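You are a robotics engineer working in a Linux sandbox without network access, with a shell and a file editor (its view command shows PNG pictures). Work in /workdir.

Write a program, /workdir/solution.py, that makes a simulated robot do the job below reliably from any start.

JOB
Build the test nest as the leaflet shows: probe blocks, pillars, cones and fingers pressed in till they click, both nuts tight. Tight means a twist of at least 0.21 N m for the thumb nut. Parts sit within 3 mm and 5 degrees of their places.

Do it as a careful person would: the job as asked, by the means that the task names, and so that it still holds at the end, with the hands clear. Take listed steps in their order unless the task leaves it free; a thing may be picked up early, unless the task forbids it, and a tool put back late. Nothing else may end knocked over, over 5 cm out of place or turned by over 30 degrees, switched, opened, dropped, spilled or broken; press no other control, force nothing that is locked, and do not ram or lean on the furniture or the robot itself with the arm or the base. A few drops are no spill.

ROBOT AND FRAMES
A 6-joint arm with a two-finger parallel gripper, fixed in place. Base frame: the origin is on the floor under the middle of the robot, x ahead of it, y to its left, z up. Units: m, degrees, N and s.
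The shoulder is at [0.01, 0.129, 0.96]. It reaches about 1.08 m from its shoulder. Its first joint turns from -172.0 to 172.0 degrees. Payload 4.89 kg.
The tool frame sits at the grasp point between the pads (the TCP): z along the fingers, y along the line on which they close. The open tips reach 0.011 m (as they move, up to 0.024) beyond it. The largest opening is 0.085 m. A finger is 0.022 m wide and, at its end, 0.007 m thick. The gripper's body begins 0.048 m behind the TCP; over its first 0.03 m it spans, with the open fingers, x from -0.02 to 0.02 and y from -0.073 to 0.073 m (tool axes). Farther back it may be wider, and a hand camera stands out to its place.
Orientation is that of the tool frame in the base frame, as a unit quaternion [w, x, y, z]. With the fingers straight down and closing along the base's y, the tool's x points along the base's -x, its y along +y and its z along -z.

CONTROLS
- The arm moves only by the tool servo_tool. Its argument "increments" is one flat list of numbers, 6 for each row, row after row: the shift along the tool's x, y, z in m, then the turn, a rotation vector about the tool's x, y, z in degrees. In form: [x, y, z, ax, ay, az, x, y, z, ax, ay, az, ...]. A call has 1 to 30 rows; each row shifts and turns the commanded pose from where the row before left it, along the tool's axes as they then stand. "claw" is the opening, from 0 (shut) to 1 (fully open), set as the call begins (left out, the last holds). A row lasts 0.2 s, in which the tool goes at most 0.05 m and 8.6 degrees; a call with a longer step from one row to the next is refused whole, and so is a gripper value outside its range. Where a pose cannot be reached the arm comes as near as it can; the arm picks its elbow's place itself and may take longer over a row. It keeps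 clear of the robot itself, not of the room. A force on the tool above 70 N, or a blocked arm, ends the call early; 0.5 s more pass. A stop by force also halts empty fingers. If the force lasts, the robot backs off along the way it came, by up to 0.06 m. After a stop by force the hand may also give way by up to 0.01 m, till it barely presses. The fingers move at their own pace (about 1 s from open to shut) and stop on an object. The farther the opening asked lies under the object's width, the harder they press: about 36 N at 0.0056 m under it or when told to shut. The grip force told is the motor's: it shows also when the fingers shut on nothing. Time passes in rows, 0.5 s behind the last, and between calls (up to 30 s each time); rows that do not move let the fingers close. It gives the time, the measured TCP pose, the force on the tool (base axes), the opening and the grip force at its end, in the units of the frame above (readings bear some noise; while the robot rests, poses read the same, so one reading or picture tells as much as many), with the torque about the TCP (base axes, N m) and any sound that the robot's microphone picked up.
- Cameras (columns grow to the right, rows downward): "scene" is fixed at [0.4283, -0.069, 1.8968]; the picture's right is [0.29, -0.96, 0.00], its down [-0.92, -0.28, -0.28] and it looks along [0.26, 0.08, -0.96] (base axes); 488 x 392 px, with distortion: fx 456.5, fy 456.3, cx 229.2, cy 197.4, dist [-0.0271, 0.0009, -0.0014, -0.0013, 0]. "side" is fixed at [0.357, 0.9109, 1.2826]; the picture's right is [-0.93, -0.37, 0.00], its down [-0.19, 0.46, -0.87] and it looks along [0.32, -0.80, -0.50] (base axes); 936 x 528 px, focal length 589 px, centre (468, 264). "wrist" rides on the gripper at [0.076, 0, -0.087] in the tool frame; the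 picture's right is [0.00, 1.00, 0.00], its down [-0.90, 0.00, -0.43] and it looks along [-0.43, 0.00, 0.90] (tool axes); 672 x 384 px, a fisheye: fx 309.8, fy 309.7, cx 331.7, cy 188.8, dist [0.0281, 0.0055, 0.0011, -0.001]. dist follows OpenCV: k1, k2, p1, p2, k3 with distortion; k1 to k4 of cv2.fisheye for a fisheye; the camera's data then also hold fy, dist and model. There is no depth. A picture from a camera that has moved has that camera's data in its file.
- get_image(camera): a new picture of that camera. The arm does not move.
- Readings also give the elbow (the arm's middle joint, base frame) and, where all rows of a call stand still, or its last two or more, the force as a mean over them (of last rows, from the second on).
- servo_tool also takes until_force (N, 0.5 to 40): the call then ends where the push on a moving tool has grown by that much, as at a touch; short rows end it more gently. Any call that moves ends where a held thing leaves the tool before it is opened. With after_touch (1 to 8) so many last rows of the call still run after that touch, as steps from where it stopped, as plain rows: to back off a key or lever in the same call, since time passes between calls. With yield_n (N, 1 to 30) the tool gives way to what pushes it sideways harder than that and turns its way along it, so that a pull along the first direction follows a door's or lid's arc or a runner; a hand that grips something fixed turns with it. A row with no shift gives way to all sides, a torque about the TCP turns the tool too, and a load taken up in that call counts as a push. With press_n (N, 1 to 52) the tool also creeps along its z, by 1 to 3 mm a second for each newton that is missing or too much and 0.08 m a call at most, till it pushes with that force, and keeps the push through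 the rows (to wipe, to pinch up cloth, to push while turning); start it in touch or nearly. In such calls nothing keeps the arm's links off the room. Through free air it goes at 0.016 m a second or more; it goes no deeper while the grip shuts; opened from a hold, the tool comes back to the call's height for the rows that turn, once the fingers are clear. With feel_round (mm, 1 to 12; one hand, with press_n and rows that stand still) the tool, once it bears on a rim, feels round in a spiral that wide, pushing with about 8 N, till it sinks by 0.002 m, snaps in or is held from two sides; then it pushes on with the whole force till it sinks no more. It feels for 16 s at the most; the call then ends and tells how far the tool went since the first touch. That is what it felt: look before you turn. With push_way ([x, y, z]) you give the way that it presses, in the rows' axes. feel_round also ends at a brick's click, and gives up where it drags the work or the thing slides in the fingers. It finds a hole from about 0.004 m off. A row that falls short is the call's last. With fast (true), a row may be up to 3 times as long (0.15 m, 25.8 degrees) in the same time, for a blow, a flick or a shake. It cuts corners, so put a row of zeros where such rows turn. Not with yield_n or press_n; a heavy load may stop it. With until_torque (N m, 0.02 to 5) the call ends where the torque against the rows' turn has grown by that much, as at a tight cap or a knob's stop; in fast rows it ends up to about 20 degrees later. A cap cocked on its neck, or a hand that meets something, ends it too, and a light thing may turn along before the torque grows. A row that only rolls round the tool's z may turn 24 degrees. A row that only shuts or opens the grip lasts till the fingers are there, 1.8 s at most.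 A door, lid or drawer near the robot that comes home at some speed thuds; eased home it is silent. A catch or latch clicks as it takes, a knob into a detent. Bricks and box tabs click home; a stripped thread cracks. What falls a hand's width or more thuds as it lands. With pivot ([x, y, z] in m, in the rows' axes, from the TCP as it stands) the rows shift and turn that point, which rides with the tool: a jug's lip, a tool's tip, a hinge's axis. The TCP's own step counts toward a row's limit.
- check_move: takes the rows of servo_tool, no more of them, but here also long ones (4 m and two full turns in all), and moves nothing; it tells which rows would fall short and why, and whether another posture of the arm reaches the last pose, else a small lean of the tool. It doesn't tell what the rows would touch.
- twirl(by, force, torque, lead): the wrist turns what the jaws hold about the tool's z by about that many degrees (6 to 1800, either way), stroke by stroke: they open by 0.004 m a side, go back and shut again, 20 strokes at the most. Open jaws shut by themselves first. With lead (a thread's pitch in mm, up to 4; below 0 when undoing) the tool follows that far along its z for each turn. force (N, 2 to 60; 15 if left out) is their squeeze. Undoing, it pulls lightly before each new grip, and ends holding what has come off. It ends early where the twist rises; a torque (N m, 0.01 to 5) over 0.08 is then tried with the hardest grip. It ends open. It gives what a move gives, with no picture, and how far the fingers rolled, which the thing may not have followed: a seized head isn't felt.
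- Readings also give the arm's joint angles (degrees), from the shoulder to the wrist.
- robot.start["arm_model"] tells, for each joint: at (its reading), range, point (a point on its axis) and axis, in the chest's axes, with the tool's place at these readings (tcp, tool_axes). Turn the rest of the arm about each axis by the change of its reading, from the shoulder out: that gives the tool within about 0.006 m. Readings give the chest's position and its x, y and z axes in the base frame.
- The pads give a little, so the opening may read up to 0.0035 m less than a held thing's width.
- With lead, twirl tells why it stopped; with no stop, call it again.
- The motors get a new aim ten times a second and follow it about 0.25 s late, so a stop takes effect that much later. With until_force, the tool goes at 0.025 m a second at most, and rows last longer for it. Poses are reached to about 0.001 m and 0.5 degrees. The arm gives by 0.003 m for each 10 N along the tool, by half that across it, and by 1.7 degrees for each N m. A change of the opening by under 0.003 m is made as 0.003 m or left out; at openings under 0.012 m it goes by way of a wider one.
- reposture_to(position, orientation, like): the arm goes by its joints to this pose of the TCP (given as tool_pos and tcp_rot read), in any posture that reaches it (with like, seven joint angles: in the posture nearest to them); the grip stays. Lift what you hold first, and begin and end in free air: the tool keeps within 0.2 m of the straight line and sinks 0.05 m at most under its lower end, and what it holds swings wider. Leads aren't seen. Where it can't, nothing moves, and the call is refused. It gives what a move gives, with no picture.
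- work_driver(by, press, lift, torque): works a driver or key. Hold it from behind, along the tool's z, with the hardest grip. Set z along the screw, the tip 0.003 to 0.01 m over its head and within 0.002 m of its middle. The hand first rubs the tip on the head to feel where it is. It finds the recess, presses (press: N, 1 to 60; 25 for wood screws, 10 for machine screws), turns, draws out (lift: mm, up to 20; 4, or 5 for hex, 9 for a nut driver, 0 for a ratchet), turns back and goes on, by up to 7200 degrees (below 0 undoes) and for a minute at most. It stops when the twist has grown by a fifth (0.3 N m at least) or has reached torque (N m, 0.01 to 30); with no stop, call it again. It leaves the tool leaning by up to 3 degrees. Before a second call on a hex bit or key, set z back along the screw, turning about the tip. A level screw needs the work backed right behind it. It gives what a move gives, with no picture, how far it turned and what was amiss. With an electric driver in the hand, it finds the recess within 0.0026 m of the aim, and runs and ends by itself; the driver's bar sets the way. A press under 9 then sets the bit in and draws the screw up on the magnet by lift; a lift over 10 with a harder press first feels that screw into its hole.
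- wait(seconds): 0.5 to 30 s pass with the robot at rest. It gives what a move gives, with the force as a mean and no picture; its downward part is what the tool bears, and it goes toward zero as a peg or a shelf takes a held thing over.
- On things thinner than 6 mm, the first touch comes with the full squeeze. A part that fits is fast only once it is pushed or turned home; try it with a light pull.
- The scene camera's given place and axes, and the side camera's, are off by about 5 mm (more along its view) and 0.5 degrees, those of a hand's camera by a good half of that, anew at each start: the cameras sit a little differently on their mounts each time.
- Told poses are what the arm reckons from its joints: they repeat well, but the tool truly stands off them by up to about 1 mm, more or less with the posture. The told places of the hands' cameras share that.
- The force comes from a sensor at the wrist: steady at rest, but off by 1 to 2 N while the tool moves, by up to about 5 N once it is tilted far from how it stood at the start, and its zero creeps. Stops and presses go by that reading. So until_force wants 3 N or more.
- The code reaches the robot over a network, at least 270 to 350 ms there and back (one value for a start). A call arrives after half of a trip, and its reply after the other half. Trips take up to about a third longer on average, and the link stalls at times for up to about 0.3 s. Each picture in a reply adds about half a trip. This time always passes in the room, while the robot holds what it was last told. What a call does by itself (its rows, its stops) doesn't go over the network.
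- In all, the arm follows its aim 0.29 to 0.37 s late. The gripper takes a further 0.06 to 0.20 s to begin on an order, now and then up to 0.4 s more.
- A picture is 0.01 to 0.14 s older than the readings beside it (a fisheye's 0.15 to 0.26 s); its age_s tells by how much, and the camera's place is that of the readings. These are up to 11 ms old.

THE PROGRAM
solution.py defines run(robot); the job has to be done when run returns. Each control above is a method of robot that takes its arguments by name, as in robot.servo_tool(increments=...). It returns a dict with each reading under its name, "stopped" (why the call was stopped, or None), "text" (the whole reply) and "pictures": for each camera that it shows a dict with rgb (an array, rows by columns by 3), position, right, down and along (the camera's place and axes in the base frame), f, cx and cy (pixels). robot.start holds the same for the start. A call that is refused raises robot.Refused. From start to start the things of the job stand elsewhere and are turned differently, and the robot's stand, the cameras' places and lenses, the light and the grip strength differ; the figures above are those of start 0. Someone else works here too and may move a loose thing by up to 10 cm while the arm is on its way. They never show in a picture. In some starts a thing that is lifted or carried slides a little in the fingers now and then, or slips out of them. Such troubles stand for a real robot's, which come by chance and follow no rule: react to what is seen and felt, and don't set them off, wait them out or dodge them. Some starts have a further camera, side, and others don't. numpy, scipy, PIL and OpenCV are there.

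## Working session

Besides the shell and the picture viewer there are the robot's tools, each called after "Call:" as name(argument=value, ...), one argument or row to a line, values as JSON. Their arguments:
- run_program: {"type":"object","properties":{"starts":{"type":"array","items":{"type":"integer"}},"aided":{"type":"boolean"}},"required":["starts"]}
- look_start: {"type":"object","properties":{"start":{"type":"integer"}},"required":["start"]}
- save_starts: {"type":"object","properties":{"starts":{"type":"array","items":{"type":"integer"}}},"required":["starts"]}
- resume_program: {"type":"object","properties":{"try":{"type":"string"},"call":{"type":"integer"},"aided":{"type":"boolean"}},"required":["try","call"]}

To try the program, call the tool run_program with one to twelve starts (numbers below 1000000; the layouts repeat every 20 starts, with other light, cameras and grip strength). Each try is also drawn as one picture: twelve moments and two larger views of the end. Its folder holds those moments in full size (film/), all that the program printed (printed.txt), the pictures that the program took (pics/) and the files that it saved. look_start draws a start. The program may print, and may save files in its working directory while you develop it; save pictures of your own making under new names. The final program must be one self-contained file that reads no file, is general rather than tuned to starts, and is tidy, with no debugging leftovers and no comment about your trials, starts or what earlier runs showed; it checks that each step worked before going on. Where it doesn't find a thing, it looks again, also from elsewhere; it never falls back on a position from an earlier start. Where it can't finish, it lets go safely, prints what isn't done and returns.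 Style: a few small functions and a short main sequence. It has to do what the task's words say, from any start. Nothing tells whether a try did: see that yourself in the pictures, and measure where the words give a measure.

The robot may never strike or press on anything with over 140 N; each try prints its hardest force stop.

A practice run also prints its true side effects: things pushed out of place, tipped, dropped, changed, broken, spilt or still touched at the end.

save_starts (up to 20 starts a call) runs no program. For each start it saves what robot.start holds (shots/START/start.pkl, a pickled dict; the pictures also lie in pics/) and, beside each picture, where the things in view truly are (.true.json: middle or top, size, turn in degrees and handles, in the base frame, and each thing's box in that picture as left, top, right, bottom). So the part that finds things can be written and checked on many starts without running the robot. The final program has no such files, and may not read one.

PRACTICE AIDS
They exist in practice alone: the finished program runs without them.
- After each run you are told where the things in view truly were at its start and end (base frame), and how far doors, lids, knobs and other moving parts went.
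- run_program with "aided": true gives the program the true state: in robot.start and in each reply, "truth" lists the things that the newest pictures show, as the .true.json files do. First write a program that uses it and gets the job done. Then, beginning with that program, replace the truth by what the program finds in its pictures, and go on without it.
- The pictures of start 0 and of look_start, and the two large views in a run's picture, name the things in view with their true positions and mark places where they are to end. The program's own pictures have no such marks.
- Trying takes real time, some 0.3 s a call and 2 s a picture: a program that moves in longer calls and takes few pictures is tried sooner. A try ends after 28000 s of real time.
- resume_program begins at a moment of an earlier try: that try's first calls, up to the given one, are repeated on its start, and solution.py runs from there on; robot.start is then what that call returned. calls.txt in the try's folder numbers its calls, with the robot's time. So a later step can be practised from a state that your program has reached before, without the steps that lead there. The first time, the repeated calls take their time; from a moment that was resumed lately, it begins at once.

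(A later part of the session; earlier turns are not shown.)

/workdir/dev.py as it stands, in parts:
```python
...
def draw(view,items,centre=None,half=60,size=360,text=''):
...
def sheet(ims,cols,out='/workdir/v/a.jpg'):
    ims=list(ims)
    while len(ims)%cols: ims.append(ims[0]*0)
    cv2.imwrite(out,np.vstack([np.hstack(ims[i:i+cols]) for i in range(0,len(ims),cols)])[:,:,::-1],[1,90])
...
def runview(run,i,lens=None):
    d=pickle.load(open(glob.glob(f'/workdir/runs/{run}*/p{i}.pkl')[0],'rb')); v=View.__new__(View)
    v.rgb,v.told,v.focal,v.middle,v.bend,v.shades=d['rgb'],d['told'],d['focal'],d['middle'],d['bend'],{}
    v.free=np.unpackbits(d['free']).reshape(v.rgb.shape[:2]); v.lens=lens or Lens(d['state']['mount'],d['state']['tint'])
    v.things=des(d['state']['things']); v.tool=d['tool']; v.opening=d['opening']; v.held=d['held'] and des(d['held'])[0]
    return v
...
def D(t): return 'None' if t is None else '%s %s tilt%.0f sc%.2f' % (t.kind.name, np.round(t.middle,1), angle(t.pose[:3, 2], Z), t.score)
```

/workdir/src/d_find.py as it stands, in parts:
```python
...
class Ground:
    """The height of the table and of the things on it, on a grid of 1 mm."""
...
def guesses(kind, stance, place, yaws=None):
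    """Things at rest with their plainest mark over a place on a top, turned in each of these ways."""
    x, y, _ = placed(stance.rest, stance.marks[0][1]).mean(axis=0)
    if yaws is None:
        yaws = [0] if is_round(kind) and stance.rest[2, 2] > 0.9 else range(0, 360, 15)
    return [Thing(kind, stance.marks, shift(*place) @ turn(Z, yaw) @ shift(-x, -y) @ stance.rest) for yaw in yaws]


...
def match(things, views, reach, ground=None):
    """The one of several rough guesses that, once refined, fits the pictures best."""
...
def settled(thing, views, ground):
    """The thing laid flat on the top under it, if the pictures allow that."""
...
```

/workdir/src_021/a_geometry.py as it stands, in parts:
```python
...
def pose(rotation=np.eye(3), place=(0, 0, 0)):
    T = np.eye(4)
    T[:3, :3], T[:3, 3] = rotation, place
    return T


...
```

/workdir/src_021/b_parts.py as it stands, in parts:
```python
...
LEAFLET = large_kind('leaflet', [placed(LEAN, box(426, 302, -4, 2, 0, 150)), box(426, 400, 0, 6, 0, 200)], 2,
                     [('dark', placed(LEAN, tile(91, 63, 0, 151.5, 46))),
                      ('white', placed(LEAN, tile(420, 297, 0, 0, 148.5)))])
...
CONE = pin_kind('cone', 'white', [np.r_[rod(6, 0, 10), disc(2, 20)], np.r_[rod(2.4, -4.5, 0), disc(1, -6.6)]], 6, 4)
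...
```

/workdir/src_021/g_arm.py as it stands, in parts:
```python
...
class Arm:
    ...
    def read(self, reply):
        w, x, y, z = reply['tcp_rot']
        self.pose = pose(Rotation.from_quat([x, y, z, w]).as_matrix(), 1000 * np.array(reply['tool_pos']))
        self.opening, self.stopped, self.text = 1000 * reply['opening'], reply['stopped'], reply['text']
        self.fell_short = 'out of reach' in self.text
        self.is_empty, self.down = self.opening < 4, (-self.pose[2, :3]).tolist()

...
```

```bash
cd /workdir; cat src/i_handle.py; cat harness.py dev.py build.py ed.py
```

```text
# ------------------------------------------------------------------ handling a part

RACK = {RED: [shift(-75, 30) @ turn(Z, 90)], BLUE: [shift(-5, 30)], YELLOW: [shift(70, 30)],
        PILLAR: [shift(*p) for p in PILLAR_RACK], CONE: [shift(*p) for p in BLOCK_RACK + PILLAR_RACK],
        FINGER: [shift(*p, 52) for p in FINGER_RACK]}
FREE_SPOTS = [shift(x, y) for y in (-5, -70) for x in (0, 50, -50)]
ROD_TOP = 98
NUT_TRAVEL = 8  # from where a nut rests on its rod to where it is tight
FIRM = 0.4  # the worth of a grasp that is good enough as it is


@dataclass
class Move:
    thing: Thing
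    grasp: Grasp
    host: Thing        # what it is put on
    goal: np.ndarray   # its pose there, in the host's frame
    rise: float        # how far over that pose it hangs free
    finish: callable


def turnings(kind):
    return [turn(Z, yaw) for yaw in (range(0, 360, 15) if is_round(kind) else (0,) if kind.hold else (0, 180))]


def entry(kind, seat):
    """How far over its seat a part begins to engage."""
    if kind in (CARRIER, SLEEVE, BAR, NUT):
        return ROD_TOP - seat[2, 3]
    return CONE.top if kind is BOARD else kind.peg_length


def plan(cell, thing, host, goals, goal_up, margin, steepest, rise, finish, rough=False):
    kind = thing.kind
    candidates = list(plate_grasps(kind) if kind.hold else grasps(thing, goal_up, margin, steepest, rough))
    for grasp in candidates if cell.missed(thing) else ():
        gaps = norm(grasp.pads(thing.pose)[:, None] - cell.misses, axis=2)
        grasp.worth -= np.interp(gaps, (3, 5, 28), (0.2, 0.08, 0)).sum()
    choice = choose_grasp(thing, [host.pose @ goal for goal in goals], cell.ground(thing), candidates, rise)
    return choice and Move(thing, choice[0], host, inv(host.pose) @ choice[1], rise, finish)


def best_of(moves):
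    return max(filter(None, moves), key=lambda move: move.grasp.worth, default=None)


def vacant(cell, thing, spots, room):
    """Those places on the holder that have nothing near them."""
    holder, ground = cell.one(HOLDER), cell.ground(thing)
    return [spot for spot in spots if ground.at(placed(holder.pose @ spot, disc(room, 0)), 15).max() < (holder.pose @ spot)[2, 3] + 3
            and norm(placed(holder.pose @ spot, (0, 0, 0))[:2] - thing.middle[:2]) > 5]


def is_askew(thing):
    """Whether a thing leans on something, so that its tilt is not well known."""
    up = abs(thing.pose[2, :3])
    return thing.kind is not FINGER and up.max() < 0.995 and not (is_round(thing.kind) and up[2] < 0.05)


def plan_fitting(cell, thing, host, seat):
    """The move that takes an upright part to its seat."""
    kind = thing.kind
    if thing.pose[2, 2] < 0.8:
        return None
    steepest = angle(thing.pose[:3, 2], Z) + (0.5 if kind is NUT else 21)
    finish = press_in if kind.pegs else screw_on if kind is NUT else lower_on
    return plan(cell, thing, host, [seat @ R for R in turnings(kind)], Z, 2.5, steepest, entry(kind, seat) + 14, finish)


def plan_standing(cell, thing):
    """The move that stands a part up on the holder."""
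    kind = thing.kind
    spots = vacant(cell, thing, RACK.get(kind, FREE_SPOTS), 10)
    goals = [spot @ R for spot in spots for R in turnings(kind)]
    return plan(cell, thing, cell.one(HOLDER), goals, Z, 1 - 0.63 * kind.peg_length, 76, kind.peg_length + 14, set_down)


def toppled_top(cell, bar):
    """The top of a bar that stands on its edge: the face turned away from the rest that it has toppled off."""
    base = cell.one(BASE).middle
    rest = min((p for p in cell.clutter if norm(p - bar.middle) < 70), key=lambda p: norm(p - base), default=base)
    return Z * np.sign(bar.pose[:3, 2] @ (bar.middle - rest))


def lying_sides(cell, thing):
    """Those of a thing's directions that may point up when it is laid down. A bar is let go past its tipping point."""
    up = thing.pose[2, :3]
    if thing.kind is BAR:
        return [unit(Y * np.sign(up[1]) + 0.84 * toppled_top(cell, thing))]
    if is_round(thing.kind):
        return [unit(up * (1, 1, 0))] if abs(up[2]) < 0.9 else [X, Y, -X, -Y]
    return [Y * np.sign(up[1])] if abs(up[1]) > 0.5 else [Y, -Y]


def plan_laying(cell, thing, rough=False):
    """The move that lays a part on the holder, if possible well turned for standing it up."""
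    kind, holder = thing.kind, cell.one(HOLDER)
    spots = [shift(0, -40)] if kind.large else vacant(cell, thing, FREE_SPOTS, 15)[:2]
    for yaws in [(0, 180)] if kind.large else [(0, 30, -30, 60, -60), (90, -90, 180)]:
        moves = []
        for side in lying_sides(cell, thing):
            level = unit(np.cross(side, Z))
            lying = np.array([level, np.cross(side, level), side])
            rest = pose(lying, -lying @ kind.middle + Z * np.ptp(kind.solids[0] @ side) / 2)
            goals = [spot @ turn(Z, yaw) @ rest for spot in spots for yaw in yaws]
            moves.append(plan(cell, thing, holder, goals, side, 0.5, 55, 25, set_down, rough))
        if any(moves):
            return best_of(moves)
    return None


def plan_next(cell, thing, host, seat):
    """The next move for a part: to its seat if it stands upright, else onto the holder."""
    kind, onward = thing.kind, None
    if kind.large or not is_askew(thing):
        onward = plan_fitting(cell, thing, cell.one(host), seat)
        if kind.hold or onward:
            return onward
        onward = None if kind.large else plan_standing(cell, thing)
    if onward and (is_upright(thing) or onward.grasp.worth > FIRM or covers(cell.one(HOLDER), thing.middle, -20)):
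        return onward
    laying = plan_laying(cell, thing)
    if onward and not (laying and laying.grasp.worth > onward.grasp.worth + 0.2):
        return onward
    return laying or plan_laying(cell, thing, rough=True)


# ------------------------------------------------------------------ carrying moves out

def pick(cell, move):
    """Take a thing as planned and lift it clear."""
    arm, thing, grasp = cell.arm, move.thing, move.grasp
    T = thing.pose @ grasp.hold
    arm.grip(grasp.opening)
    cell.go(backed_off(T, 32), cell.ground())
    if arm.feel_to(T):
        arm.move(backed_off(arm.pose, 1))
    short = arm.pose[2, 3] - T[2, 3]
    reached = short < (5.5 if thing.kind.hold else 3.5 if is_round(thing.kind) and not cell.missed(thing) else 7)
    if reached:
        arm.grip(0)
    if not reached or not (5 if grasp.rough else grasp.width - 4.5) < arm.opening < grasp.width + 2:
        trouble = f'shut to {arm.opening:.1f} mm on' if reached else f'stopped {short:.0f} mm short of'
        cell.misses += list(grasp.pads(thing.pose))
        arm.grip(grasp.opening)
        arm.move(backed_off(arm.pose, 45))
        raise Setback(f'the fingers {trouble} the {thing.kind.name}')
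    cell.things.remove(thing)
    cell.held = replace(thing, pose=inv(grasp.hold @ twist(between(T, arm.pose) * (1, 0, 1, 0, 1, 0))))
    arm.move(raised(arm.pose, 20 + thing.kind.peg_length * is_upright(thing)))


def aim(cell, move):
    """Hang the held thing over its goal and see whether it has slid. Gives the tool's pose for that goal."""
    arm, held, goal = cell.arm, cell.held, move.host.pose @ move.goal
    cell.go(raised(goal @ inv(held.pose), move.rise), cell.ground())
    if arm.is_empty:
        raise Setback(f'the {held.kind.name} has slipped out')
    views, T, pads = [cell.picture()], arm.pose @ held.pose, arm.pose @ shift(z=tip(arm.opening) - 5)
    seen, plain = fit(held.marks, T, views, (1.5, 0.3, 3, 0, 1, 0), 8, frame=pads), held.kind in (CARRIER, BAR)
    for reach in (8, 4) if plain else ():
        seen = fit(held.marks, seen, views, (2, 1, 2, 2, 2, 0.5), reach, frame=pads)
    if (plain or norm(seen[:3, 3] - T[:3, 3]) > 2.5) and agreement(held.marks, seen, views) > 0.55:
        held.pose = inv(arm.pose) @ seen
    return goal @ inv(held.pose)


def let_go(cell, move, seated):
    """Open the fingers, note that the held thing is at its goal, and draw the hand up."""
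    arm, thing = cell.arm, replace(cell.held, pose=move.host.pose @ move.goal, seated=seated, score=1)
    if arm.is_empty:
        raise Setback(f'the {thing.kind.name} has slipped out')
    arm.grip(move.grasp.opening)
    cell.things.append(thing)
    cell.held = None
    clear = backed_off(arm.pose, max(move.rise, 45))
    if not arm.follow(steps(arm.pose, clear, 40)):
        arm.follow(steps(arm.pose, clear, 10))
    return thing


def set_down(cell, move):
    arm, depth = cell.arm, move.thing.kind.peg_length * (move.goal[2, 2] > 0.9)
    T = aim(cell, move)
    arm.move(raised(T, depth + 4))
    arm.feel_to(raised(T, move.grasp.short - 1), 4)
    for nudge in (lambda: arm.feel_to(raised(T, move.grasp.short - 1), 6), lambda: arm.press(10, feel=3)):
        if depth and arm.pose[2, 3] - T[2, 3] > (depth + move.grasp.short) / 2 and not arm.is_empty:
            nudge()
    let_go(cell, move, False)


def press_in(cell, move):
    arm = cell.arm
    for feel in (4, 6):
        T = aim(cell, move)
        arm.move(raised(T, move.rise - 11))
        if arm.press(25, feel) or abs(arm.pose[2, 3] - T[2, 3]) < 2.5 and not arm.is_empty and arm.press(34, 1):
            arm.is_empty = False
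            let_go(cell, move, True)
            return
        arm.move(raised(arm.pose, move.rise))
    raise Setback(f'the {move.thing.kind.name} did not click')


def levelled(cell, height):
    """The tool's pose at a height that holds the held thing upright, over where it now is."""
    T = aligned(cell.arm.pose @ cell.held.pose, Z, Z) @ inv(cell.held.pose)
    return raised(T, height - T[2, 3])


def lower_on(cell, move):
    """Thread a part onto its guides, feeling for the way wherever it catches."""
    arm, kind = cell.arm, cell.held.kind
    T = aim(cell, move)
    arm.move(raised(T, move.rise - 10))
    floor, stalls = T[2, 3] + move.grasp.short, 0
    for _ in range(14):
        before = arm.pose[2, 3]
        arm.feel_to(levelled(cell, floor - 1), 4)
        if arm.pose[2, 3] < floor + 2.5 + move.grasp.short / 2 or arm.is_empty:
            return check_seat(cell, let_go(cell, move, True))
        if kind.large:
            arm.wiggle(1.8 + 0.8 * (stalls % 4))
        else:
            arm.press(10)
        stalls = stalls + 1 if before - arm.pose[2, 3] < 2 or arm.pose[2, 3] > T[2, 3] + move.rise - 19 else 0
    arm.move(levelled(cell, T[2, 3] + move.rise))
    raise Setback(f'the {kind.name} did not go down')


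def sits_at(thing, T):
    """Whether a thing lies at a pose, or at one that comes to the same."""
    turned = min(norm(between(T @ R, thing.pose)[3:]) for R in turnings(thing.kind))
    return norm(thing.middle - placed(T, thing.kind.middle)) < 3.5 and turned < (10 if is_round(thing.kind) else 4.5)


def check_seat(cell, thing):
    """Look whether a plate lies where it was let go. If it does not, it counts as loose again."""
    if not thing.kind.large:
        return
    known = cell.things
    found = cell.inspect(thing, 0.55)
    if found and not sits_at(found, thing.pose):
        found.seated = False
        raise Setback(f'the {thing.kind.name} does not sit right')
    cell.things = known


def screw_on(cell, move):
    arm = cell.arm
    T = aim(cell, move)
    arm.move(raised(T, move.rise - 10))
    arm.feel_to(raised(T, 3), 4)
    for too_high, feel in ((9, 4), (10.5, 6)):
        if arm.pose[2, 3] - T[2, 3] > too_high and not arm.is_empty:
            arm.press(8, feel)
            arm.move(levelled(cell, arm.pose[2, 3]))
    if arm.is_empty or not 2 < arm.pose[2, 3] - T[2, 3] < 11:
        arm.move(raised(T, move.rise))
        raise Setback('the thumb nut did not go onto its rod')
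    start, travel = arm.pose[2, 3], 0
    for _ in range(8):
        rolled, tight = arm.twirl(1800)
        if arm.opening < move.grasp.width - 2:
            let_go(cell, move, False)
            raise Setback('the thumb nut has left the fingers')
        travel += rolled / 360 * NUT_PITCH
        if tight and travel > 0.75 * NUT_TRAVEL:
            let_go(cell, move, True)
            return
        if tight:
            travel -= abs(arm.twirl(-360)[0]) / 360 * NUT_PITCH
        arm.feel_to(levelled(cell, start - min(travel, NUT_TRAVEL)))
    let_go(cell, move, False)
    raise Unfinished('the thumb nut does not get tight')


def put_back(cell, move):
    """Return the held thing to where it was taken from, or else lower it until it touches and let it go."""
    arm, holder = cell.arm, cell.one(HOLDER)
    with suppress(Setback):
        set_down(cell, replace(move, host=holder, goal=inv(holder.pose) @ move.thing.pose,
                               rise=24 + move.thing.kind.peg_length, grasp=replace(move.grasp, short=0)))
    if cell.held and not arm.is_empty:
        arm.feel_to(raised(arm.pose, TABLE - arm.pose[2, 3]))
        arm.grip(move.grasp.opening)
        arm.follow(steps(arm.pose, backed_off(arm.pose, 60), 20))


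def find_fallen(cell):
    """Look for the thing that has left the hand, first under it and then everywhere."""
    thing, cell.held = replace(cell.held, pose=cell.arm.pose @ cell.held.pose), None
    thing.pose = raised(thing.pose, cell.ground().at(thing.middle) + 8 - thing.middle[2])
    if not cell.inspect(thing):
        cell.survey()


def carry_out(cell, move):
    try:
        pick(cell, move)
        move.finish(cell, move)
    except Setback:
        if cell.held and not cell.arm.is_empty:
            put_back(cell, move)
        if cell.held:
            find_fallen(cell)
        raise


# ================= dev harness
import sys, pickle, time, base64, traceback
np.set_printoptions(precision=1, suppress=True, linewidth=200)
_KINDS = {k.name: k for k in LARGE_KINDS + SMALL_KINDS}
_S = dict(calls=0, pics=0, t=0, step=-1)
_CAP = 7000
_STD = ('t','tool_pos','tcp_rot','wrist_force','ft_torque','opening','grip_force','joint angles','elbow','chest position','chest axes',"joints allow a turn about the tool's z of")
def _ser(ts): return [(t.kind.name, [s.marks is t.marks for s in t.kind.stances].index(True), t.pose, float(t.score), t.seated) for t in ts]
def _des(L): return [Thing(_KINDS[a], _KINDS[a].stances[i].marks, T, s, se) for a, i, T, s, se in L]
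def _d(t): return 'None' if t is None else '%s %s tilt%.0f yaw%.0f sc%.2f' % (t.kind.name, t.middle, angle(t.pose[:3, 2], Z), np.degrees(np.arctan2(*t.pose[1::-1, 0 if is_upright(t) else 2])), t.score)
class _Robot:
    def __init__(s, r): s.r = r; s.start = r.start; s.Refused = r.Refused
    def __getattr__(s, name):
        def f(**kw):
            _S['calls'] += 1
            if time.time() - _S['t0'] > _CAP and _S['step'] < 18: raise KeyboardInterrupt('cap time')
            o = getattr(s.r, name)(**kw)
            if name == 'get_image':
                _S['pics'] += 1; _S['truth'] = o.get('truth'); return o
            _S['t'] = o['t']
            extra = [l for l in o['text'].split('\n') if l.split(':')[0] not in _STD]
            k = {a: b for a, b in kw.items() if a not in ('increments', 'push_way')}
            if 'claw' in k: k['claw'] = round(k['claw'] * 85, 1)
            print('   %s c%d t%.0f n%d %s p%s F%s M%s o%.1f %s %s' % ('.' if not k and not extra else '-', _S['calls'], o['t'], len(kw.get('increments', ())) // 6, k or '', 1000 * np.array(o['tool_pos']), o['wrist_force'], o['ft_torque'], 1000 * o['opening'], o['stopped'] or '', ' | '.join(extra)))
            return o
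        return f
def _wrap(owner, name, after):
    f = getattr(owner, name) if owner else globals()[name]
    def g(*a, **k):
        r = f(*a, **k); after(r, *a, **k); return r
    setattr(owner, name, g) if owner else globals().__setitem__(name, g)
_LOG = []
def _state(cell): return dict(things=_ser(cell.things), hints=_ser(cell.hints), clutter=np.float32(cell.clutter), mount=cell.lens.mount, tint=cell.lens.tint, misses=cell.misses)
def _pic(v, cell):
    v.n = _S['pics']; pickle.dump(dict(rgb=v.rgb, told=v.told, focal=v.focal, middle=v.middle, bend=v.bend, free=np.packbits(v.free), state={k: x for k, x in _state(cell).items() if k != 'clutter'}, held=_ser([cell.held]) if cell.held else None, tool=cell.arm.pose, opening=cell.arm.opening), open('p%d.pkl' % v.n, 'wb'))
_wrap(Cell, 'picture', _pic)
_inspect = Cell.inspect
def _insp(cell, t, *a):
    d = _d(t); r = _inspect(cell, t, *a)
    print('  inspect p%d' % _S['pics'], d, '->', _d(r), '' if r else '(%s)' % _d(_S.get('ident'))); pickle.dump(_ser([r] if r else []), open('r%d.pkl' % _S['pics'], 'wb')); _tr(r)
    return r
Cell.inspect = _insp
_wrap(None, 'identify', lambda r, *a: _S.__setitem__('ident', r))
_slid = Cell.slid
def _sl(cell, host, T):
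    print('  track', host.kind.name, between(host.pose, T)); _slid(cell, host, T)
Cell.slid = _sl
_wrap(None, 'match', lambda r, *a: _S.__setitem__('match', r))
_wrap(Cell, 'track_nest', lambda r, cell: print('  nest p%d' % _S['pics'], between(cell.one(BASE).pose, _S['match'].pose)[[0, 1, 5]], 'sc%.2f' % _S['match'].score))
def _cap(name, n):
    _S[name] = _S.get(name, 0) + 1
    if _S[name] > n: raise KeyboardInterrupt('cap ' + name)
_wrap(Cell, 'survey', lambda *a: _cap('surveys', 7))
_wrap(Cell, 'survey', lambda r, cell, *a: print('  survey p%d mount' % _S['pics'], between(np.eye(4), cell.lens.mount), *['\n    ' + _d(t) for t in cell.things], '\n    hints', [(t.kind.name, round(float(t.score), 2)) for t in cell.hints]))
_carry = carry_out
def carry_out(cell, m):
    _logmove(m); _cap('moves%d' % _S['step'], 10); _carry(cell, m)
_logmove = (lambda m: print('  move', m.thing.kind.name, m.finish.__name__, 'goal', m.goal[:3, 3], 'up%.1f' % m.goal[2, 2], 'rough' * m.grasp.rough, 'w%.0f worth%.2f short%.1f spread%d' % (m.grasp.width, m.grasp.worth, m.grasp.short, m.grasp.spread), 'pick tilt%.0f cam%.1f' % (angle((m.thing.pose @ m.grasp.hold)[:3, 2], -Z), (m.thing.pose @ m.grasp.hold)[2, 0]), 'slant%.0f' % angle((m.goal @ m.grasp.hold)[:3, 2], -Z), 'at', (m.thing.pose @ m.grasp.hold)[:3, 3]))
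_aim = aim
_wrap(None, 'fit', lambda r, marks, T, views, *a, **k: _S.__setitem__('fit', (marks, T, r, views)))
def aim(cell, move, *a):
    T = _aim(cell, move, *a); m, A, B, V = _S['fit']
    print('  aim p%d held' % _S['pics'], between(A, B), 'sc%.2f>%.2f' % (agreement(m, A, V), agreement(m, B, V)), 'T', T[:3, 3])
    _tr(replace(cell.held, pose=A))
    pickle.dump(_ser([replace(cell.held, pose=cell.arm.pose @ cell.held.pose), move.host]), open('r%d.pkl' % _S['pics'], 'wb'))
    return T
def _tr(t):
    if t is None or not _S.get('truth'): return
    P = placed(t.pose, np.concatenate(t.kind.solids)); c = (P.min(0) + P.max(0)) / 2
    L = [x for x in _S['truth'] if t.kind.name.split()[0] in x['name']]
    if L:
        x = min(L, key=lambda x: norm(1000 * np.array(x['centre']) - c)); print('  truth', x['name'], 1000 * np.array(x['centre']) - c, 'tilt', x.get('tilt'), 'size', x.get('size'))
_install = install
def install(cell, kind, *a):
    _S['step'] += 1
    if _S['step'] < _FROM: return
    print('STEP %d %s c%d t%.0f real%.0f cpu%.0f' % (_S['step'], kind.name, _S['calls'], _S['t'], time.time() - _S['t0'], time.process_time()))
    pickle.dump((_state(cell), _S['calls'], _S['pics']), open('state%d.pkl' % _S['step'], 'wb'))
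    if _S['step'] >= _TO: raise KeyboardInterrupt
    return _install(cell, kind, *a)
if _STATE:
    _survey = Cell.survey
    def _load(cell, *a):
        st, _S['calls'], _ = pickle.loads(base64.b64decode(_STATE))
        cell.things, cell.hints, cell.clutter = _des(st['things']), _des(st['hints']), st['clutter']
        cell.misses = st.get('misses', [])
        for k in FIXTURES: cell.one(k).seated = True
        cell.lens.mount, cell.lens.tint, cell.lens.calibrated = st['mount'], st['tint'], True
        Cell.survey = _survey
    Cell.survey = _load
_run = run
def run(robot):
    out = sys.stdout; sys.stdout = open('out.txt', 'w', buffering=1); _S['t0'] = time.time(); end = 'end'
    try:
        _run(_Robot(robot))
    except KeyboardInterrupt as e:
        end = str(e) or end
    except Exception as e:
        end = repr(e); isinstance(e, Setback) or traceback.print_exc(file=sys.stdout)
    if robot.start.get('truth'):
        o = robot.get_image(camera='wrist'); pickle.dump(o.get('truth'), open('endtruth.pkl', 'wb'))
    print('END step %d t%.0f real%.0f cpu%.0f %s' % (_S['step'], _S['t'], time.time() - _S['t0'], time.process_time(), end))
    sys.stdout = out; print('step', _S['step'], end)
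import pickle,json,glob,sys,time
exec(''.join(open(f).read() for f in sorted(glob.glob('/workdir/src/[a-y]_*.py'))))
np.set_printoptions(precision=2,suppress=True,linewidth=220)
TRUTH=json.load(open('/workdir/data/truth.json'))
def load(n,lens=None):
    L=pickle.load(open(f'/workdir/data/{n}.pkl','rb')); lens=lens or Lens()
    V=[]
    for l in L:
        v=View(l['pic'],lens,l['o']['opening']*1000); v.tag=l.get('tag',''); V.append(v)
    return V
def truth(n,name): return [t for t in TRUTH[str(n)] if name in t['name']]
def draw(view,items,centre=None,half=60,size=360,text=''):
    if centre is None: im=view.rgb.copy(); s=1; o=np.zeros(2)
    else:
        c=view.pixels(np.array(centre)).round().astype(int); o=c-half; s=size/(2*half)
        c=np.clip(c,-50,720)
        im=np.pad(view.rgb,((500,500),(500,500),(0,0)))[c[1]-half+500:c[1]+half+500,c[0]-half+500:c[0]+half+500]
        im=cv2.resize(im,(size,size),interpolation=cv2.INTER_CUBIC)
    for marks,T in items:
        for sh,(P,uv,n) in outline(marks,T,view).items():
            e=edge_strength(view,sh,uv,n)
            for p,k in zip((uv-o+.5)*s-.5,e): cv2.circle(im,tuple((p*16).astype(int)),16,(0,255,0) if k>.5 else (255,0,255),-1,cv2.LINE_AA,4)
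    cv2.putText(im,text,(4,16),0,.5,(255,255,0),2);cv2.putText(im,text,(4,16),0,.5,(0,0,0),1)
    return im
def sheet(ims,cols,out='/workdir/v/a.jpg'):
    ims=list(ims)
    while len(ims)%cols: ims.append(ims[0]*0)
    cv2.imwrite(out,np.vstack([np.hstack(ims[i:i+cols]) for i in range(0,len(ims),cols)])[:,:,::-1],[1,90])
MOUNTS=pickle.load(open('/workdir/data/mounts.pkl','rb'))
def loadc(n): return load(n,Lens(MOUNTS[n]))
def closeups(V,name): return [(v,1000*np.array(eval(v.tag[v.tag.index('['):]))) for v in V if name in v.tag and '[' in v.tag]
def patch(view,T,w,h,res):
    u=(np.arange(int(w/res))+.5)*res-w/2; v=h/2-(np.arange(int(h/res))+.5)*res
    P=placed(T,np.stack(np.broadcast_arrays(u[None],v[:,None],0),-1))
    return cv2.remap(view.rgb,np.float32(view.pixels(P)),None,cv2.INTER_CUBIC)
def grid(im,res,step=5):
    im=np.ascontiguousarray(im); h,w=im.shape[:2]
    for i in range(-60,61):
        for j in range(-60,61):
            x,y=int(w/2+i*step/res),int(h/2-j*step/res)
            if 0<=x<w and 0<=y<h: cv2.circle(im,(x,y),2 if i==0 or j==0 else 1,(255,0,255),-1)
    return im
KINDS={k.name:k for k in (HOLDER,BASE,CARRIER,BOARD,LEAFLET,BAR,RED,BLUE,YELLOW,NUT,PILLAR,SLEEVE,FINGER,CONE)}
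def loadk(n): return [Thing(KINDS[a],KINDS[a].stances[i].marks,T,s) for a,i,T,s in pickle.load(open(f'/workdir/data/k{n}.pkl','rb'))]
def loads(n):
    V=loadc(n); S=[v for v in V if v.tag=='survey']
    t=np.median([np.percentile(v.rgb[40:230,100:570],70,axis=(0,1)) for v in S],0); V[0].lens.tint=t/t.mean()
    return V,S
def topview(S,things,g=None,step=1.1):
    im,P=mosaic(S,g or Ground([t for t in things if t.kind.large and t.kind is not LEAFLET]),8,step); im=np.ascontiguousarray(np.clip(im[::-1,::-1]*190,0,255).astype(np.uint8))
    for t in things:
        for s in t.kind.solids:
            c=placed(t.pose,s); uv=np.c_[P[0,-1,1]-c[:,1],P[-1,0,0]-c[:,0]]/step
            cv2.polylines(im,[cv2.convexHull(np.int32(uv*16))],True,(255,0,255),1,cv2.LINE_AA,4)
        cv2.putText(im,'%s%.0f'%(t.kind.name[:2],t.score*100),tuple(np.int32(uv.max(0))),0,.45,(200,0,0),1,cv2.LINE_AA)
    return im
def des(L): return [Thing(KINDS[a],KINDS[a].stances[i].marks,T,s,se) for a,i,T,s,se in L]
def runview(run,i,lens=None):
    d=pickle.load(open(glob.glob(f'/workdir/runs/{run}*/p{i}.pkl')[0],'rb')); v=View.__new__(View)
    v.rgb,v.told,v.focal,v.middle,v.bend,v.shades=d['rgb'],d['told'],d['focal'],d['middle'],d['bend'],{}
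    v.free=np.unpackbits(d['free']).reshape(v.rgb.shape[:2]); v.lens=lens or Lens(d['state']['mount'],d['state']['tint'])
    v.things=des(d['state']['things']); v.tool=d['tool']; v.opening=d['opening']; v.held=d['held'] and des(d['held'])[0]
    return v
def result(run,i): return des(pickle.load(open(glob.glob(f'/workdir/runs/{run}*/r{i}.pkl')[0],'rb')))
def runscan(run,first=1,lens=None):
    lens=lens or Lens(); S=[runview(run,i,lens) for i in range(first,first+18)]
    t=np.median([np.percentile(v.rgb[40:230,100:570],70,axis=(0,1)) for v in S],0); lens.tint=t/t.mean(); return S
def D(t): return 'None' if t is None else '%s %s tilt%.0f sc%.2f' % (t.kind.name, np.round(t.middle,1), angle(t.pose[:3, 2], Z), t.score)
"""build.py final | dev [to] | resume RUN STEP [to]"""
import sys,glob,base64,pickle
src=''.join(open(f).read() for f in sorted(glob.glob('/workdir/src/*.py')))
a=[x for x in sys.argv[1:] if x!='x']; EXTRA='x' in sys.argv
if a[0]!='final':
    state,fr=None,0
    if a[0]=='resume':
        raw=open(f'/workdir/runs/{a[1]}/state{a[2]}.pkl','rb').read(); state=base64.b64encode(raw).decode(); fr=int(a[2]); print('call',pickle.loads(raw)[1]); a=a[2:]
    src+=f'\n_STATE,_FROM,_TO={state!r},{fr},{int(a[1]) if len(a)>1 else 99}\n'+(open('/workdir/extra.py').read() if EXTRA else '')+open('/workdir/harness.py').read()
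compile(src,'s','exec'); open('/workdir/solution.py','w').write(src)
def sub(p,a,b,n=1):
    p=p if '/' in p or p.endswith('.py') else __import__('glob').glob(f'/workdir/src/{p}*')[0]
    s=open(p).read(); assert s.count(a)>=1,(p,a); open(p,'w').write(s.replace(a,b) if n==0 else s.replace(a,b,n))
def cut(p,a,b,new):
    p=p if '/' in p or p.endswith('.py') else __import__('glob').glob(f'/workdir/src/{p}*')[0]
    s=open(p).read(); i=s.index(a); j=s.index(b,i) if b else len(s); open(p,'w').write(s[:i]+new+s[j:])
```

```bash
cd /workdir; ls runs | tail -14; cat show.py lg.py; cat t17.py
```

```text
021_start95
021_start98
022_start100
022_start102
022_start103
022_start104
022_start105
022_start108
022_start110
022_start112
022_start113
022_start116
022_start117
022_start118
"""show.py RUN p1 p2 ...  [h=half]: crops round the result of each picture"""
exec(open('/workdir/dev.py').read())
ims=[];run=sys.argv[1];half=90;size=450;cols=3
for a in sys.argv[2:]:
    if a[0]=='h': half=int(a[1:]); continue
    if a[0]=='s': size=int(a[1:]); continue
    if a[0]=='c': cols=int(a[1:]); continue
    if '_' in a: run=a; continue
    i=int(a); v=runview(run,i)
    try: R=result(run,i)
    except IndexError:
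        try: R=result(run,i+1)
        except IndexError: R=[]
    if half==0:
        im=draw(v,[(t.marks,t.pose) for t in R],text=a); im[v.free==0]=im[v.free==0]*.8+(40,0,0); ims.append(im)
    else: ims.append(draw(v,[(t.marks,t.pose) for t in R],R[0].middle if R else placed(v.pose,(0,-24,173)),half,size,run[-4:]+' '+a))
sheet(ims,min(cols,len(ims)))
"""lg.py RUN [from_step [to_step]] [-q (no calls) | -v (all calls)]"""
import sys,re,glob
a=[x for x in sys.argv[1:] if x[0]!='-']; q='-q' in sys.argv; v='-v' in sys.argv
lo=int(a[1]) if len(a)>1 else -1; hi=int(a[2]) if len(a)>2 else 99
for f in sorted(glob.glob(f'/workdir/runs/{a[0]}*/out.txt')):
    print('==',f.split('/')[-2]); st=-1; seen=''
    for l in open(f):
        l=l.rstrip()
        if l.startswith('STEP'): st=int(l.split()[1])
        if not lo<=st<=hi and not l.startswith('END'): continue
        if l.startswith(('  File','    ~','    ^','Traceback')): continue
        m=re.search(r'hardest press of base, trunk or arm so far: \d+ N( \| stops so far: \d+)?|stops so far: \d+',l)
        if m:
            l=l.replace(m.group(0),'' if m.group(0)==seen else 'HIT stopped '+m.group(0)[-28:]); seen=m.group(0)
        l=re.sub(r'(stopped in row \d+: [^|]*?) *(\|.*)? \1',r'\1 \2',l).replace('the tool went since the first touch','went')
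        if re.match(r'   [.-] c\d',l):
            if not v and "'until_force': 5" in l and ' n11 ' in l and 'stopped' not in l: continue
            if q: continue
            if not v and not re.search(r"until|press|stopped|heard|'claw': 0.0|by",l): continue
            if not v and "'claw': 0.0" in l and ' o0.0' in l and 'stopped' not in l: continue
        l=re.sub(r'mean force: \[.*?\]','',l); l=re.sub(r'; the commanded pose (is now the measured one|now lies on the row.*?got)','',l)
        l=l.replace('the force on the tool changed by as much as was asked','TOUCH').replace('stopped in row','r').replace('np.float64','').replace("'",'').replace('it sank and bears again, or is held from two sides','SANK')
        if not v: l=re.sub(r' M\[.*?\]','',l)
        print(re.sub(r' +',' ',l)[:260])
# kinematic mock: checks planning and routes on the cached layouts
exec(open('dev.py').read()); exec(open('src/z_main.py').read())
import traceback
class Mock:
    class Refused(Exception): pass
    def __init__(s,n):
        s.start=pickle.load(open(f'shots/{n}/start.pkl','rb')); s.T=Arm(s).pose; s.o=85; s.t=0; s.pics=0; s.cell=None; s.width=0; s.floor=-1
    def reply(s,text='',stopped=None):
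        x,y,z,w=Rotation.from_matrix(s.T[:3,:3]).as_quat()
        return dict(tcp_rot=[w,x,y,z],tool_pos=s.T[:3,3]/1000,opening=s.o/1000,stopped=stopped,text=text,wrist_force=[0,0,0],ft_torque=[0,0,0],t=s.t)
    def servo_tool(s,increments,claw=None,**k):
        R=np.reshape(increments,(-1,6)); assert len(R)<=30; s.t+=.2*len(R)+.85
        for r in R:
            assert norm(r[:3])<=.05 and (norm(r[3:])<=8.6), r
            s.T=s.T@twist(r*(1000,1000,1000,1,1,1))
            if not in_reach(s.T): print('[unreach',joints_for(s.T).round(),[f.name for f in traceback.extract_stack()][2:-3],end=']')
        if claw is not None: s.o=max(claw*85,s.width if claw==0 and s.T[2,3]<s.zgrip+3 else 0); s.t+=.5
        return s.reply('heard: snap' if 'press_n' in k else '')
    def twirl(s,**k): s.t+=200; return dict(s.reply('rose to the torque'),**{'fingers rolled':2300})
    def get_image(s,camera): s.pics+=1; s.t+=.5; return dict(pictures=dict(wrist=s.start['pictures']['wrist']))
fit=lambda m,T,*a,**k:T
agreement=lambda *a,**k:1
def identify(t,*a):
    if t.kind is BAR and 30<angle(t.pose[:3,2],Z)<150 and t.score==1 and not 80<angle(t.pose[:3,2],Z)<100: t=likely_poses(t,None)[1]; t.pose[2,3]=755
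    return replace(t,score=1)
_pick=pick
def pick(cell,move):
    r=cell.arm.robot; r.width=move.grasp.width; r.zgrip=(move.thing.pose@move.grasp.hold)[2,3]; _pick(cell,move); r.zgrip=-1; r.moves+=1
def nosurvey(*a): raise Setback('stuck')
Cell.survey=nosurvey
Cell.track_holder=lambda *a:None
def setup(n):
    K=[t for t in loadk(n+100) if t.score>.56 and not(t.kind is BAR and n in(11,13,19)) and not (t.kind is CONE and t.middle[2]>756) or t.kind is BASE]
    for t in K:
        if t.kind is FINGER: t.pose[2,3]=807
    r=Mock(n); r.zgrip=-1; r.moves=0; c=Cell(r); c.things=K; c.clutter=dark_clutter(loads(n)[1],K)
    return r,c
if __name__=='__main__':
  for n in map(int,sys.argv[1:]):
    r,c=setup(n); t0=time.time(); print(n,end=': '); K=c.things; c.things=[]
    print('scan',len(c.scan(0)),end=' '); c.things=K; p=r.pics; c.calibrate(); print('cal',r.pics-p,end=' ')
    for kind,host,seat in STEPS:
        if not c.loose(kind) or not any(t.kind is host for t in c.things): continue
        try:
            b=c.seated(kind)
            if kind in (CARRIER,BAR,NUT,FINGER): print('v%d'%len(c.look_around(c.one(CARRIER) if c.seated(CARRIER) else c.one(BASE))),end=' ')
            for i in range(7):
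                advance(c,kind,host,seat)
                if c.seated(kind)>b: break
            else: raise Setback('loop')
        except (Setback,Unfinished) as e:
            print('[%s: %s @%s]'%(kind.name,e,[f.name for f in traceback.extract_tb(e.__traceback__)][1:-1]),end=' ')
            if c.held: c.things.append(replace(c.held,pose=c.one(host).pose@seat,seated=True)); c.held=None
            else: t=c.loose(kind)[0]; t.pose=c.one(host).pose@seat; t.seated=True
    print('t%.0f moves%d pics%d cpu%.0fs'%(r.t,r.moves,r.pics,time.time()-t0),flush=True)
```

```bash
cd /workdir; cp -r src src_022; python lg.py 022_start103 8 12 -q | cut -c1-220 | grep -v '^ *\(red\|blue\|yellow\|pillar\|sleeve\|thumb\|finger\|holder\|base\|leaflet\|carrier\|board\|press\)' | head -80; export OMP_NUM_THREADS=1; python show.py 022_start103 h50 s400 c3 132 133 160 161 196 197
```

```text
== 022_start103
STEP 8 cone c411 t988 real1516 cpu115
 inspect p98 cone [665.4 577.5 745.9] tilt88 yaw-20 sc0.69 -> cone [666.3 577.1 745.7] tilt90 yaw-20 sc0.82
 move cone set_down goal [-5. 3.7 6. ] up0.0 w12 worth0.83 short0.0 spread5 pick tilt0 cam0.0 slant0 at [661.6 578.8 764.1]
 aim p99 held [ 0.3 1.7 -0.8 -0.1 0. -0. ] sc0.27>0.75 T [708. 361.2 779.5]
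 inspect p101 cone [703.3 358.5 761. ] tilt90 yaw-150 sc1.00 -> cone [704.6 360. 761.3] tilt90 yaw-150 sc0.94
 move cone set_down goal [-25. -40. 0.] up1.0 w12 worth0.06 short3.3 spread5 pick tilt20 cam-0.3 slant70 at [699.7 357.1 781.9]
 aim p102 held [-0.2 2.3 0.1 0. 0. 0. ] sc0.20>0.20 T [661. 403.4 770. ]
 inspect p104 cone [668.1 383.3 765. ] tilt0 yaw15 sc1.00 -> cone [669.1 384.6 765.1] tilt0 yaw15 sc0.93
 move cone press_in goal [-40. 61.5 8. ] up1.0 w12 worth0.54 short0.0 spread5 pick tilt0 cam0.0 slant0 at [669.1 384.6 781.4]
 aim p105 held [ 0.1 -0.2 0.4 -0. -0. -0. ] sc0.15>0.15 T [809.7 119.6 820.7]
STEP 9 cone c460 t1103 real1646 cpu124
 inspect p107 cone [543.8 82.1 744.5] tilt89 yaw-113 sc0.66 -> cone [544.2 81.8 745.8] tilt90 yaw-114 sc0.75
 move cone set_down goal [45. 3.7 6. ] up-0.0 w12 worth0.83 short0.0 spread5 pick tilt0 cam-0.0 slant0 at [546.2 86.3 764.1]
 aim p108 held [ 0.4 0.8 0. 0.1 -0. 0. ] sc0.71>0.77 T [708.1 311.1 780.6]
 inspect p110 cone [703.6 308.5 761. ] tilt90 yaw-150 sc1.00 -> cone [703.8 308. 761.4] tilt90 yaw-150 sc0.94
 move cone set_down goal [-25. -40. 0.] up1.0 w12 worth0.06 short3.3 spread5 pick tilt20 cam-0.3 slant70 at [698.9 305.2 782. ]
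 aim p111 held [-0.1 1.5 -0. -0. -0. 0. ] sc0.17>0.21 T [661.1 403.2 771.1]
 inspect p113 cone [668.1 383.3 765. ] tilt0 yaw15 sc1.00 -> cone [669.6 384.6 764.9] tilt0 yaw-2 sc0.93
 move cone press_in goal [-69. 30. 8.] up1.0 w12 worth0.54 short0.0 spread5 pick tilt0 cam0.0 slant0 at [669.6 384.6 781.2]
 aim p114 held [-0.4 0.8 -2.7 -0.1 -0. -0. ] sc0.11>0.42 T [780.1 150.5 820.1]
STEP 10 cone c509 t1212 real1772 cpu132
 inspect p116 cone [551.5 382.7 745.1] tilt86 yaw-51 sc0.63 -> cone [553. 381.9 745.8] tilt90 yaw-53 sc0.77
 move cone set_down goal [-5. 3.7 6. ] up-0.0 w12 worth0.82 short0.0 spread5 pick tilt0 cam0.0 slant0 at [548.2 388.4 764.1]
 aim p117 held [ 0.4 1.5 -0.9 -0.1 -0. 0. ] sc0.46>0.80 T [710.1 362.4 779.6]
 inspect p119 cone [703.3 358.5 761. ] tilt90 yaw-150 sc1.00 -> cone [705.9 357.6 761.1] tilt90 yaw-149 sc0.95
 move cone set_down goal [-25. -40. 0.] up1.0 w12 worth0.06 short3.3 spread5 pick tilt20 cam-0.3 slant70 at [700.9 354.7 781.7]
 aim p120 held [-0. 0.7 -0. -0. -0. 0. ] sc0.28>0.25 T [660.9 403.6 770.3]
 inspect p122 cone [668.1 383.3 765. ] tilt0 yaw15 sc1.00 -> cone [669. 384.8 764.8] tilt0 yaw16 sc0.93
 move cone press_in goal [ 40. -61.5 8. ] up1.0 w12 worth0.54 short0.0 spread5 pick tilt0 cam0.0 slant0 at [669. 384.8 781.1]
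 aim p123 held [-0. -0.3 0.5 -0. 0. -0. ] sc0.37>0.28 T [681.8 47.7 820.2]
STEP 11 cone c557 t1329 real1963 cpu141
 inspect p125 cone [783.3 518.1 745.7] tilt94 yaw92 sc0.62 -> cone [783.3 518.9 745.6] tilt90 yaw94 sc0.84
 move cone set_down goal [-0. 5. 6.] up-0.0 w12 worth0.83 short0.0 spread5 pick tilt0 cam0.0 slant0 at [783.7 513.9 763.9]
 aim p126 held [-0.1 1.4 -0.8 -0. -0. -0. ] sc0.57>0.75 T [707.9 358.5 779.9]
 inspect p128 cone [703.3 358.5 761. ] tilt90 yaw-180 sc1.00 -> cone [704.6 359.6 761. ] tilt90 yaw180 sc0.93
 move cone set_down goal [-25. -40. 0.] up1.0 w12 worth0.07 short3.3 spread5 pick tilt20 cam-0.3 slant70 at [698.9 359.6 781.7]
 aim p129 held [-0. 2.3 0.2 0.1 0. -0. ] sc0.25>0.21 T [662.5 403.9 770.7]
 inspect p131 cone [668.1 383.3 765. ] tilt0 yaw15 sc1.00 -> cone [669.3 384.8 765. ] tilt0 yaw14 sc0.93
 move cone press_in goal [ 69. -30. 8.] up1.0 w12 worth0.54 short0.0 spread5 pick tilt0 cam-0.0 slant0 at [669.3 384.8 781.3]
 inspect p133 cone [677.9 309.6 763. ] tilt0 yaw11 sc0.93 -> None (cone [834. 450.7 767.1] tilt90 yaw105 sc0.36)
 survey p151 mount [ 0.9 1. -0.1 -0.3 0.1 0.1]
 cone [809.7 119.6 804. ] tilt0 yaw26 sc1.00
 cone [780. 150.5 804. ] tilt0 yaw41 sc1.00
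 cone [681.9 47.4 804. ] tilt0 yaw26 sc1.00
 cone [672. 363.6 768. ] tilt91 yaw-74 sc0.49
 hints [(finger, 0.49), (finger, 0.4), (sleeve, 0.25), (cone, 0.39), (cone, 0.3), (cone, 0.27), (cone, 0.26)]
Trying again: the arm was stopped on its way: r 5: the held thing left the tool.
 nest p159 [ 0.1 -0.5 0.1] sc0.58
 inspect p161 cone [672. 363.6 768. ] tilt91 yaw-74 sc0.49 -> None (cone [840.4 282.2 760.9] tilt90 yaw104 sc0.30)
 inspect p165 cone [805.7 -51.9 746. ] tilt90 yaw-15 sc0.67 -> None (cone [684.8 72.7 799.9] tilt90 yaw-100 sc0.45)
 inspect p165 cone [678.1 108.8 806. ] tilt96 yaw-84 sc0.39 -> None (cone [684.8 72.7 799.9] tilt90 yaw-100 sc0.45)
 inspect p167 cone [ 652.1 -575.3 746.2] tilt90 yaw167 sc0.30 -> None (cone [ 514.7 -499.4 746. ] tilt90 yaw-18 sc0.43)
 inspect p169 cone [ 728.3 -560.8 760.5] tilt91 yaw-179 sc0.27 -> None (cone [ 694.5 -580.7 746. ] tilt90 yaw-120 sc0.25)
 inspect p171 cone [ 748.3 -579.6 759.9] tilt91 yaw33 sc0.26 -> None (cone [ 778.8 -391.7 745.9] tilt90 yaw117 sc0.31)
 survey p189 mount [ 0.9 1. -0.1 -0.3 0.1 0.1]
 cone [809.7 119.6 804. ] tilt0 yaw26 sc1.00
 cone [780. 150.5 804. ] tilt0 yaw41 sc1.00
 cone [681.9 47.4 804. ] tilt0 yaw26 sc1.00
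 cone [671.5 372.8 766.1] tilt92 yaw86 sc0.49
 hints [(finger, 0.29), (cone, 0.42), (cone, 0.34), (cone, 0.32), (cone, 0.32)]
 inspect p191 cone [671.5 372.8 766.1] tilt92 yaw86 sc0.49 -> None (cone [841. 433.8 759.3] tilt90 yaw105 sc0.40)
 inspect p193 cone [681.9 138.3 796.2] tilt89 yaw78 sc0.42 -> None (cone [514.5 83. 752.8] tilt90 yaw-79 sc0.31)
 inspect p197 cone [667.3 369.5 767.6] tilt96 yaw167 sc0.67 -> None (cone [840.1 437.7 760. ] tilt90 yaw107 sc0.39)
 inspect p197 cone [825.6 315.9 818.9] tilt89 yaw106 sc0.34 -> None (cone [840.1 437.7 760. ] tilt90 yaw107 sc0.39)
 inspect p199 cone [1043.8 -571.2 752.5] tilt90 yaw167 sc0.32 -> None (cone [1056.3 -544.9 737.8] tilt91 yaw-171 sc0.00)
 inspect p203 cone [675.1 371. 767.3] tilt90 yaw37 sc0.75 -> None (cone [827.3 433.4 774.6] tilt90 yaw92 sc0.35)
 inspect p203 cone [571.6 309.8 745.7] tilt90 yaw76 sc0.32 -> None (cone [827.3 433.4 774.6] tilt90 yaw92 sc0.35)
 survey p221 mount [ 0.9 1. -0.1 -0.3 0.1 0.1]
 cone [809.7 119.6 804. ] tilt0 yaw26 sc1.00
 cone [780. 150.5 804. ] tilt0 yaw41 sc1.00
 cone [681.9 47.4 804. ] tilt0 yaw26 sc1.00
 cone [667.7 371.7 766.3] tilt91 yaw134 sc0.50
 hints [(finger, 0.55), (finger, 0.33), (sleeve, 0.44), (sleeve, 0.43), (sleeve, 0.42), (sleeve, 0.42), (cone, 0.36), (cone, 0.33), (cone, 0.32), (cone, 0.29)]
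 inspect p223 cone [667.7 371.7 766.3] tilt91 yaw134 sc0.50 -> None (cone [836.9 431.7 764. ] tilt90 yaw105 sc0.37)
 inspect p225 cone [675.8 131.4 811.1] tilt88 yaw74 sc0.36 -> None (cone [506.4 146. 760.9] tilt90 yaw42 sc0.45)
 inspect p227 cone [716.4 749.9 747.4] tilt94 yaw167 sc0.33 -> None (cone [917.4 704.1 746. ] tilt90 yaw163 sc0.25)
 inspect p229 cone [692. 749.8 747.6] tilt93 yaw167 sc0.32 -> None (cone [736.4 717.9 751.3] tilt90 yaw180 sc0.29)
 inspect p233 cone [668.7 368. 768.8] tilt99 yaw-171 sc0.56 -> None (cone [839.3 432.1 761.1] tilt90 yaw106 sc0.37)
 inspect p233 cone [817.3 400.8 813.1] tilt90 yaw135 sc0.29 -> None (cone [839.3 432.1 761.1] tilt90 yaw106 sc0.37)
```

View /workdir/v/a.jpg

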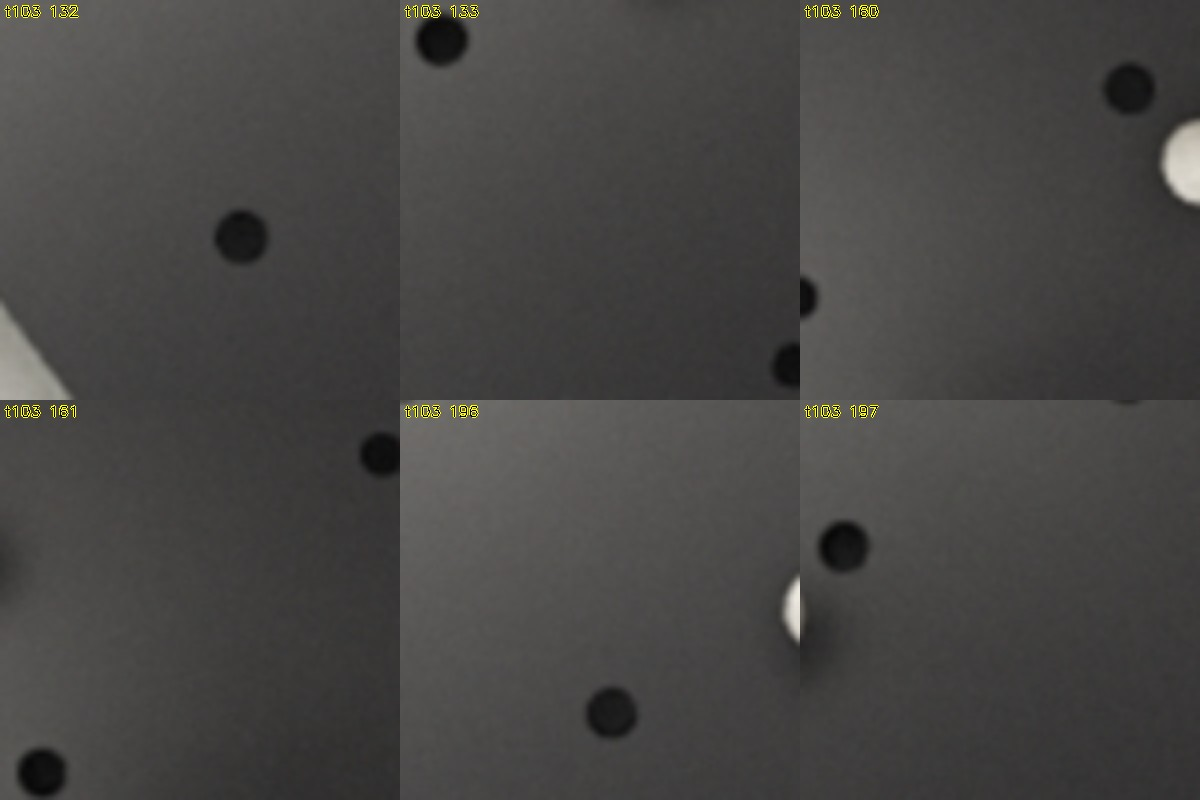

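```bash
cd /workdir; export OMP_NUM_THREADS=1; cat > t70.py <<'EOF'
exec(open('dev.py').read())
ims=[]
for i in (132,160,196):
    V=[runview('022_start103',i),runview('022_start103',i+1)]
    for v in V: v.lens.calibrated=True
    K=V[0].things; tops=Ground([t for t in K if t.kind.large and t.kind is not LEAFLET])
    place=np.array([670,368,755.])
    up=match(guesses(CONE,CONE.stances[1],place+Z*6),V,9,tops)
    ly=match(guesses(CONE,CONE.stances[0],place),V,9,tops)
    us=settled(up,V,tops)
    print(i,D(up),up.pose[:3,3],D(us),us.pose[:3,3],'|',D(ly))
    ims+=[draw(v,[(up.marks,up.pose)],up.middle,40,400,str(i)) for v in V]
sheet(ims,3)
EOF
timeout 500 python t70.py
```

```text
132 cone [671.4 368.3 771.8] tilt0 sc0.94 [671.39 368.41 761.8 ] cone [671.4 368.4 771.8] tilt0 sc0.94 [671.39 368.38 761.77] | cone [670.  362.1 768.8] tilt84 sc0.49
160 cone [671.  368.2 772.2] tilt1 sc0.93 [671.04 368.37 762.17] cone [671.  368.3 772.3] tilt0 sc0.93 [671.01 368.29 762.27] | cone [667.4 372.4 767.9] tilt91 sc0.46
196 cone [671.3 368.3 771.5] tilt1 sc0.93 [671.25 368.38 761.52] cone [671.3 368.4 771.5] tilt0 sc0.93 [671.3  368.35 761.54] | cone [672.3 373.5 767.8] tilt91 sc0.43
```

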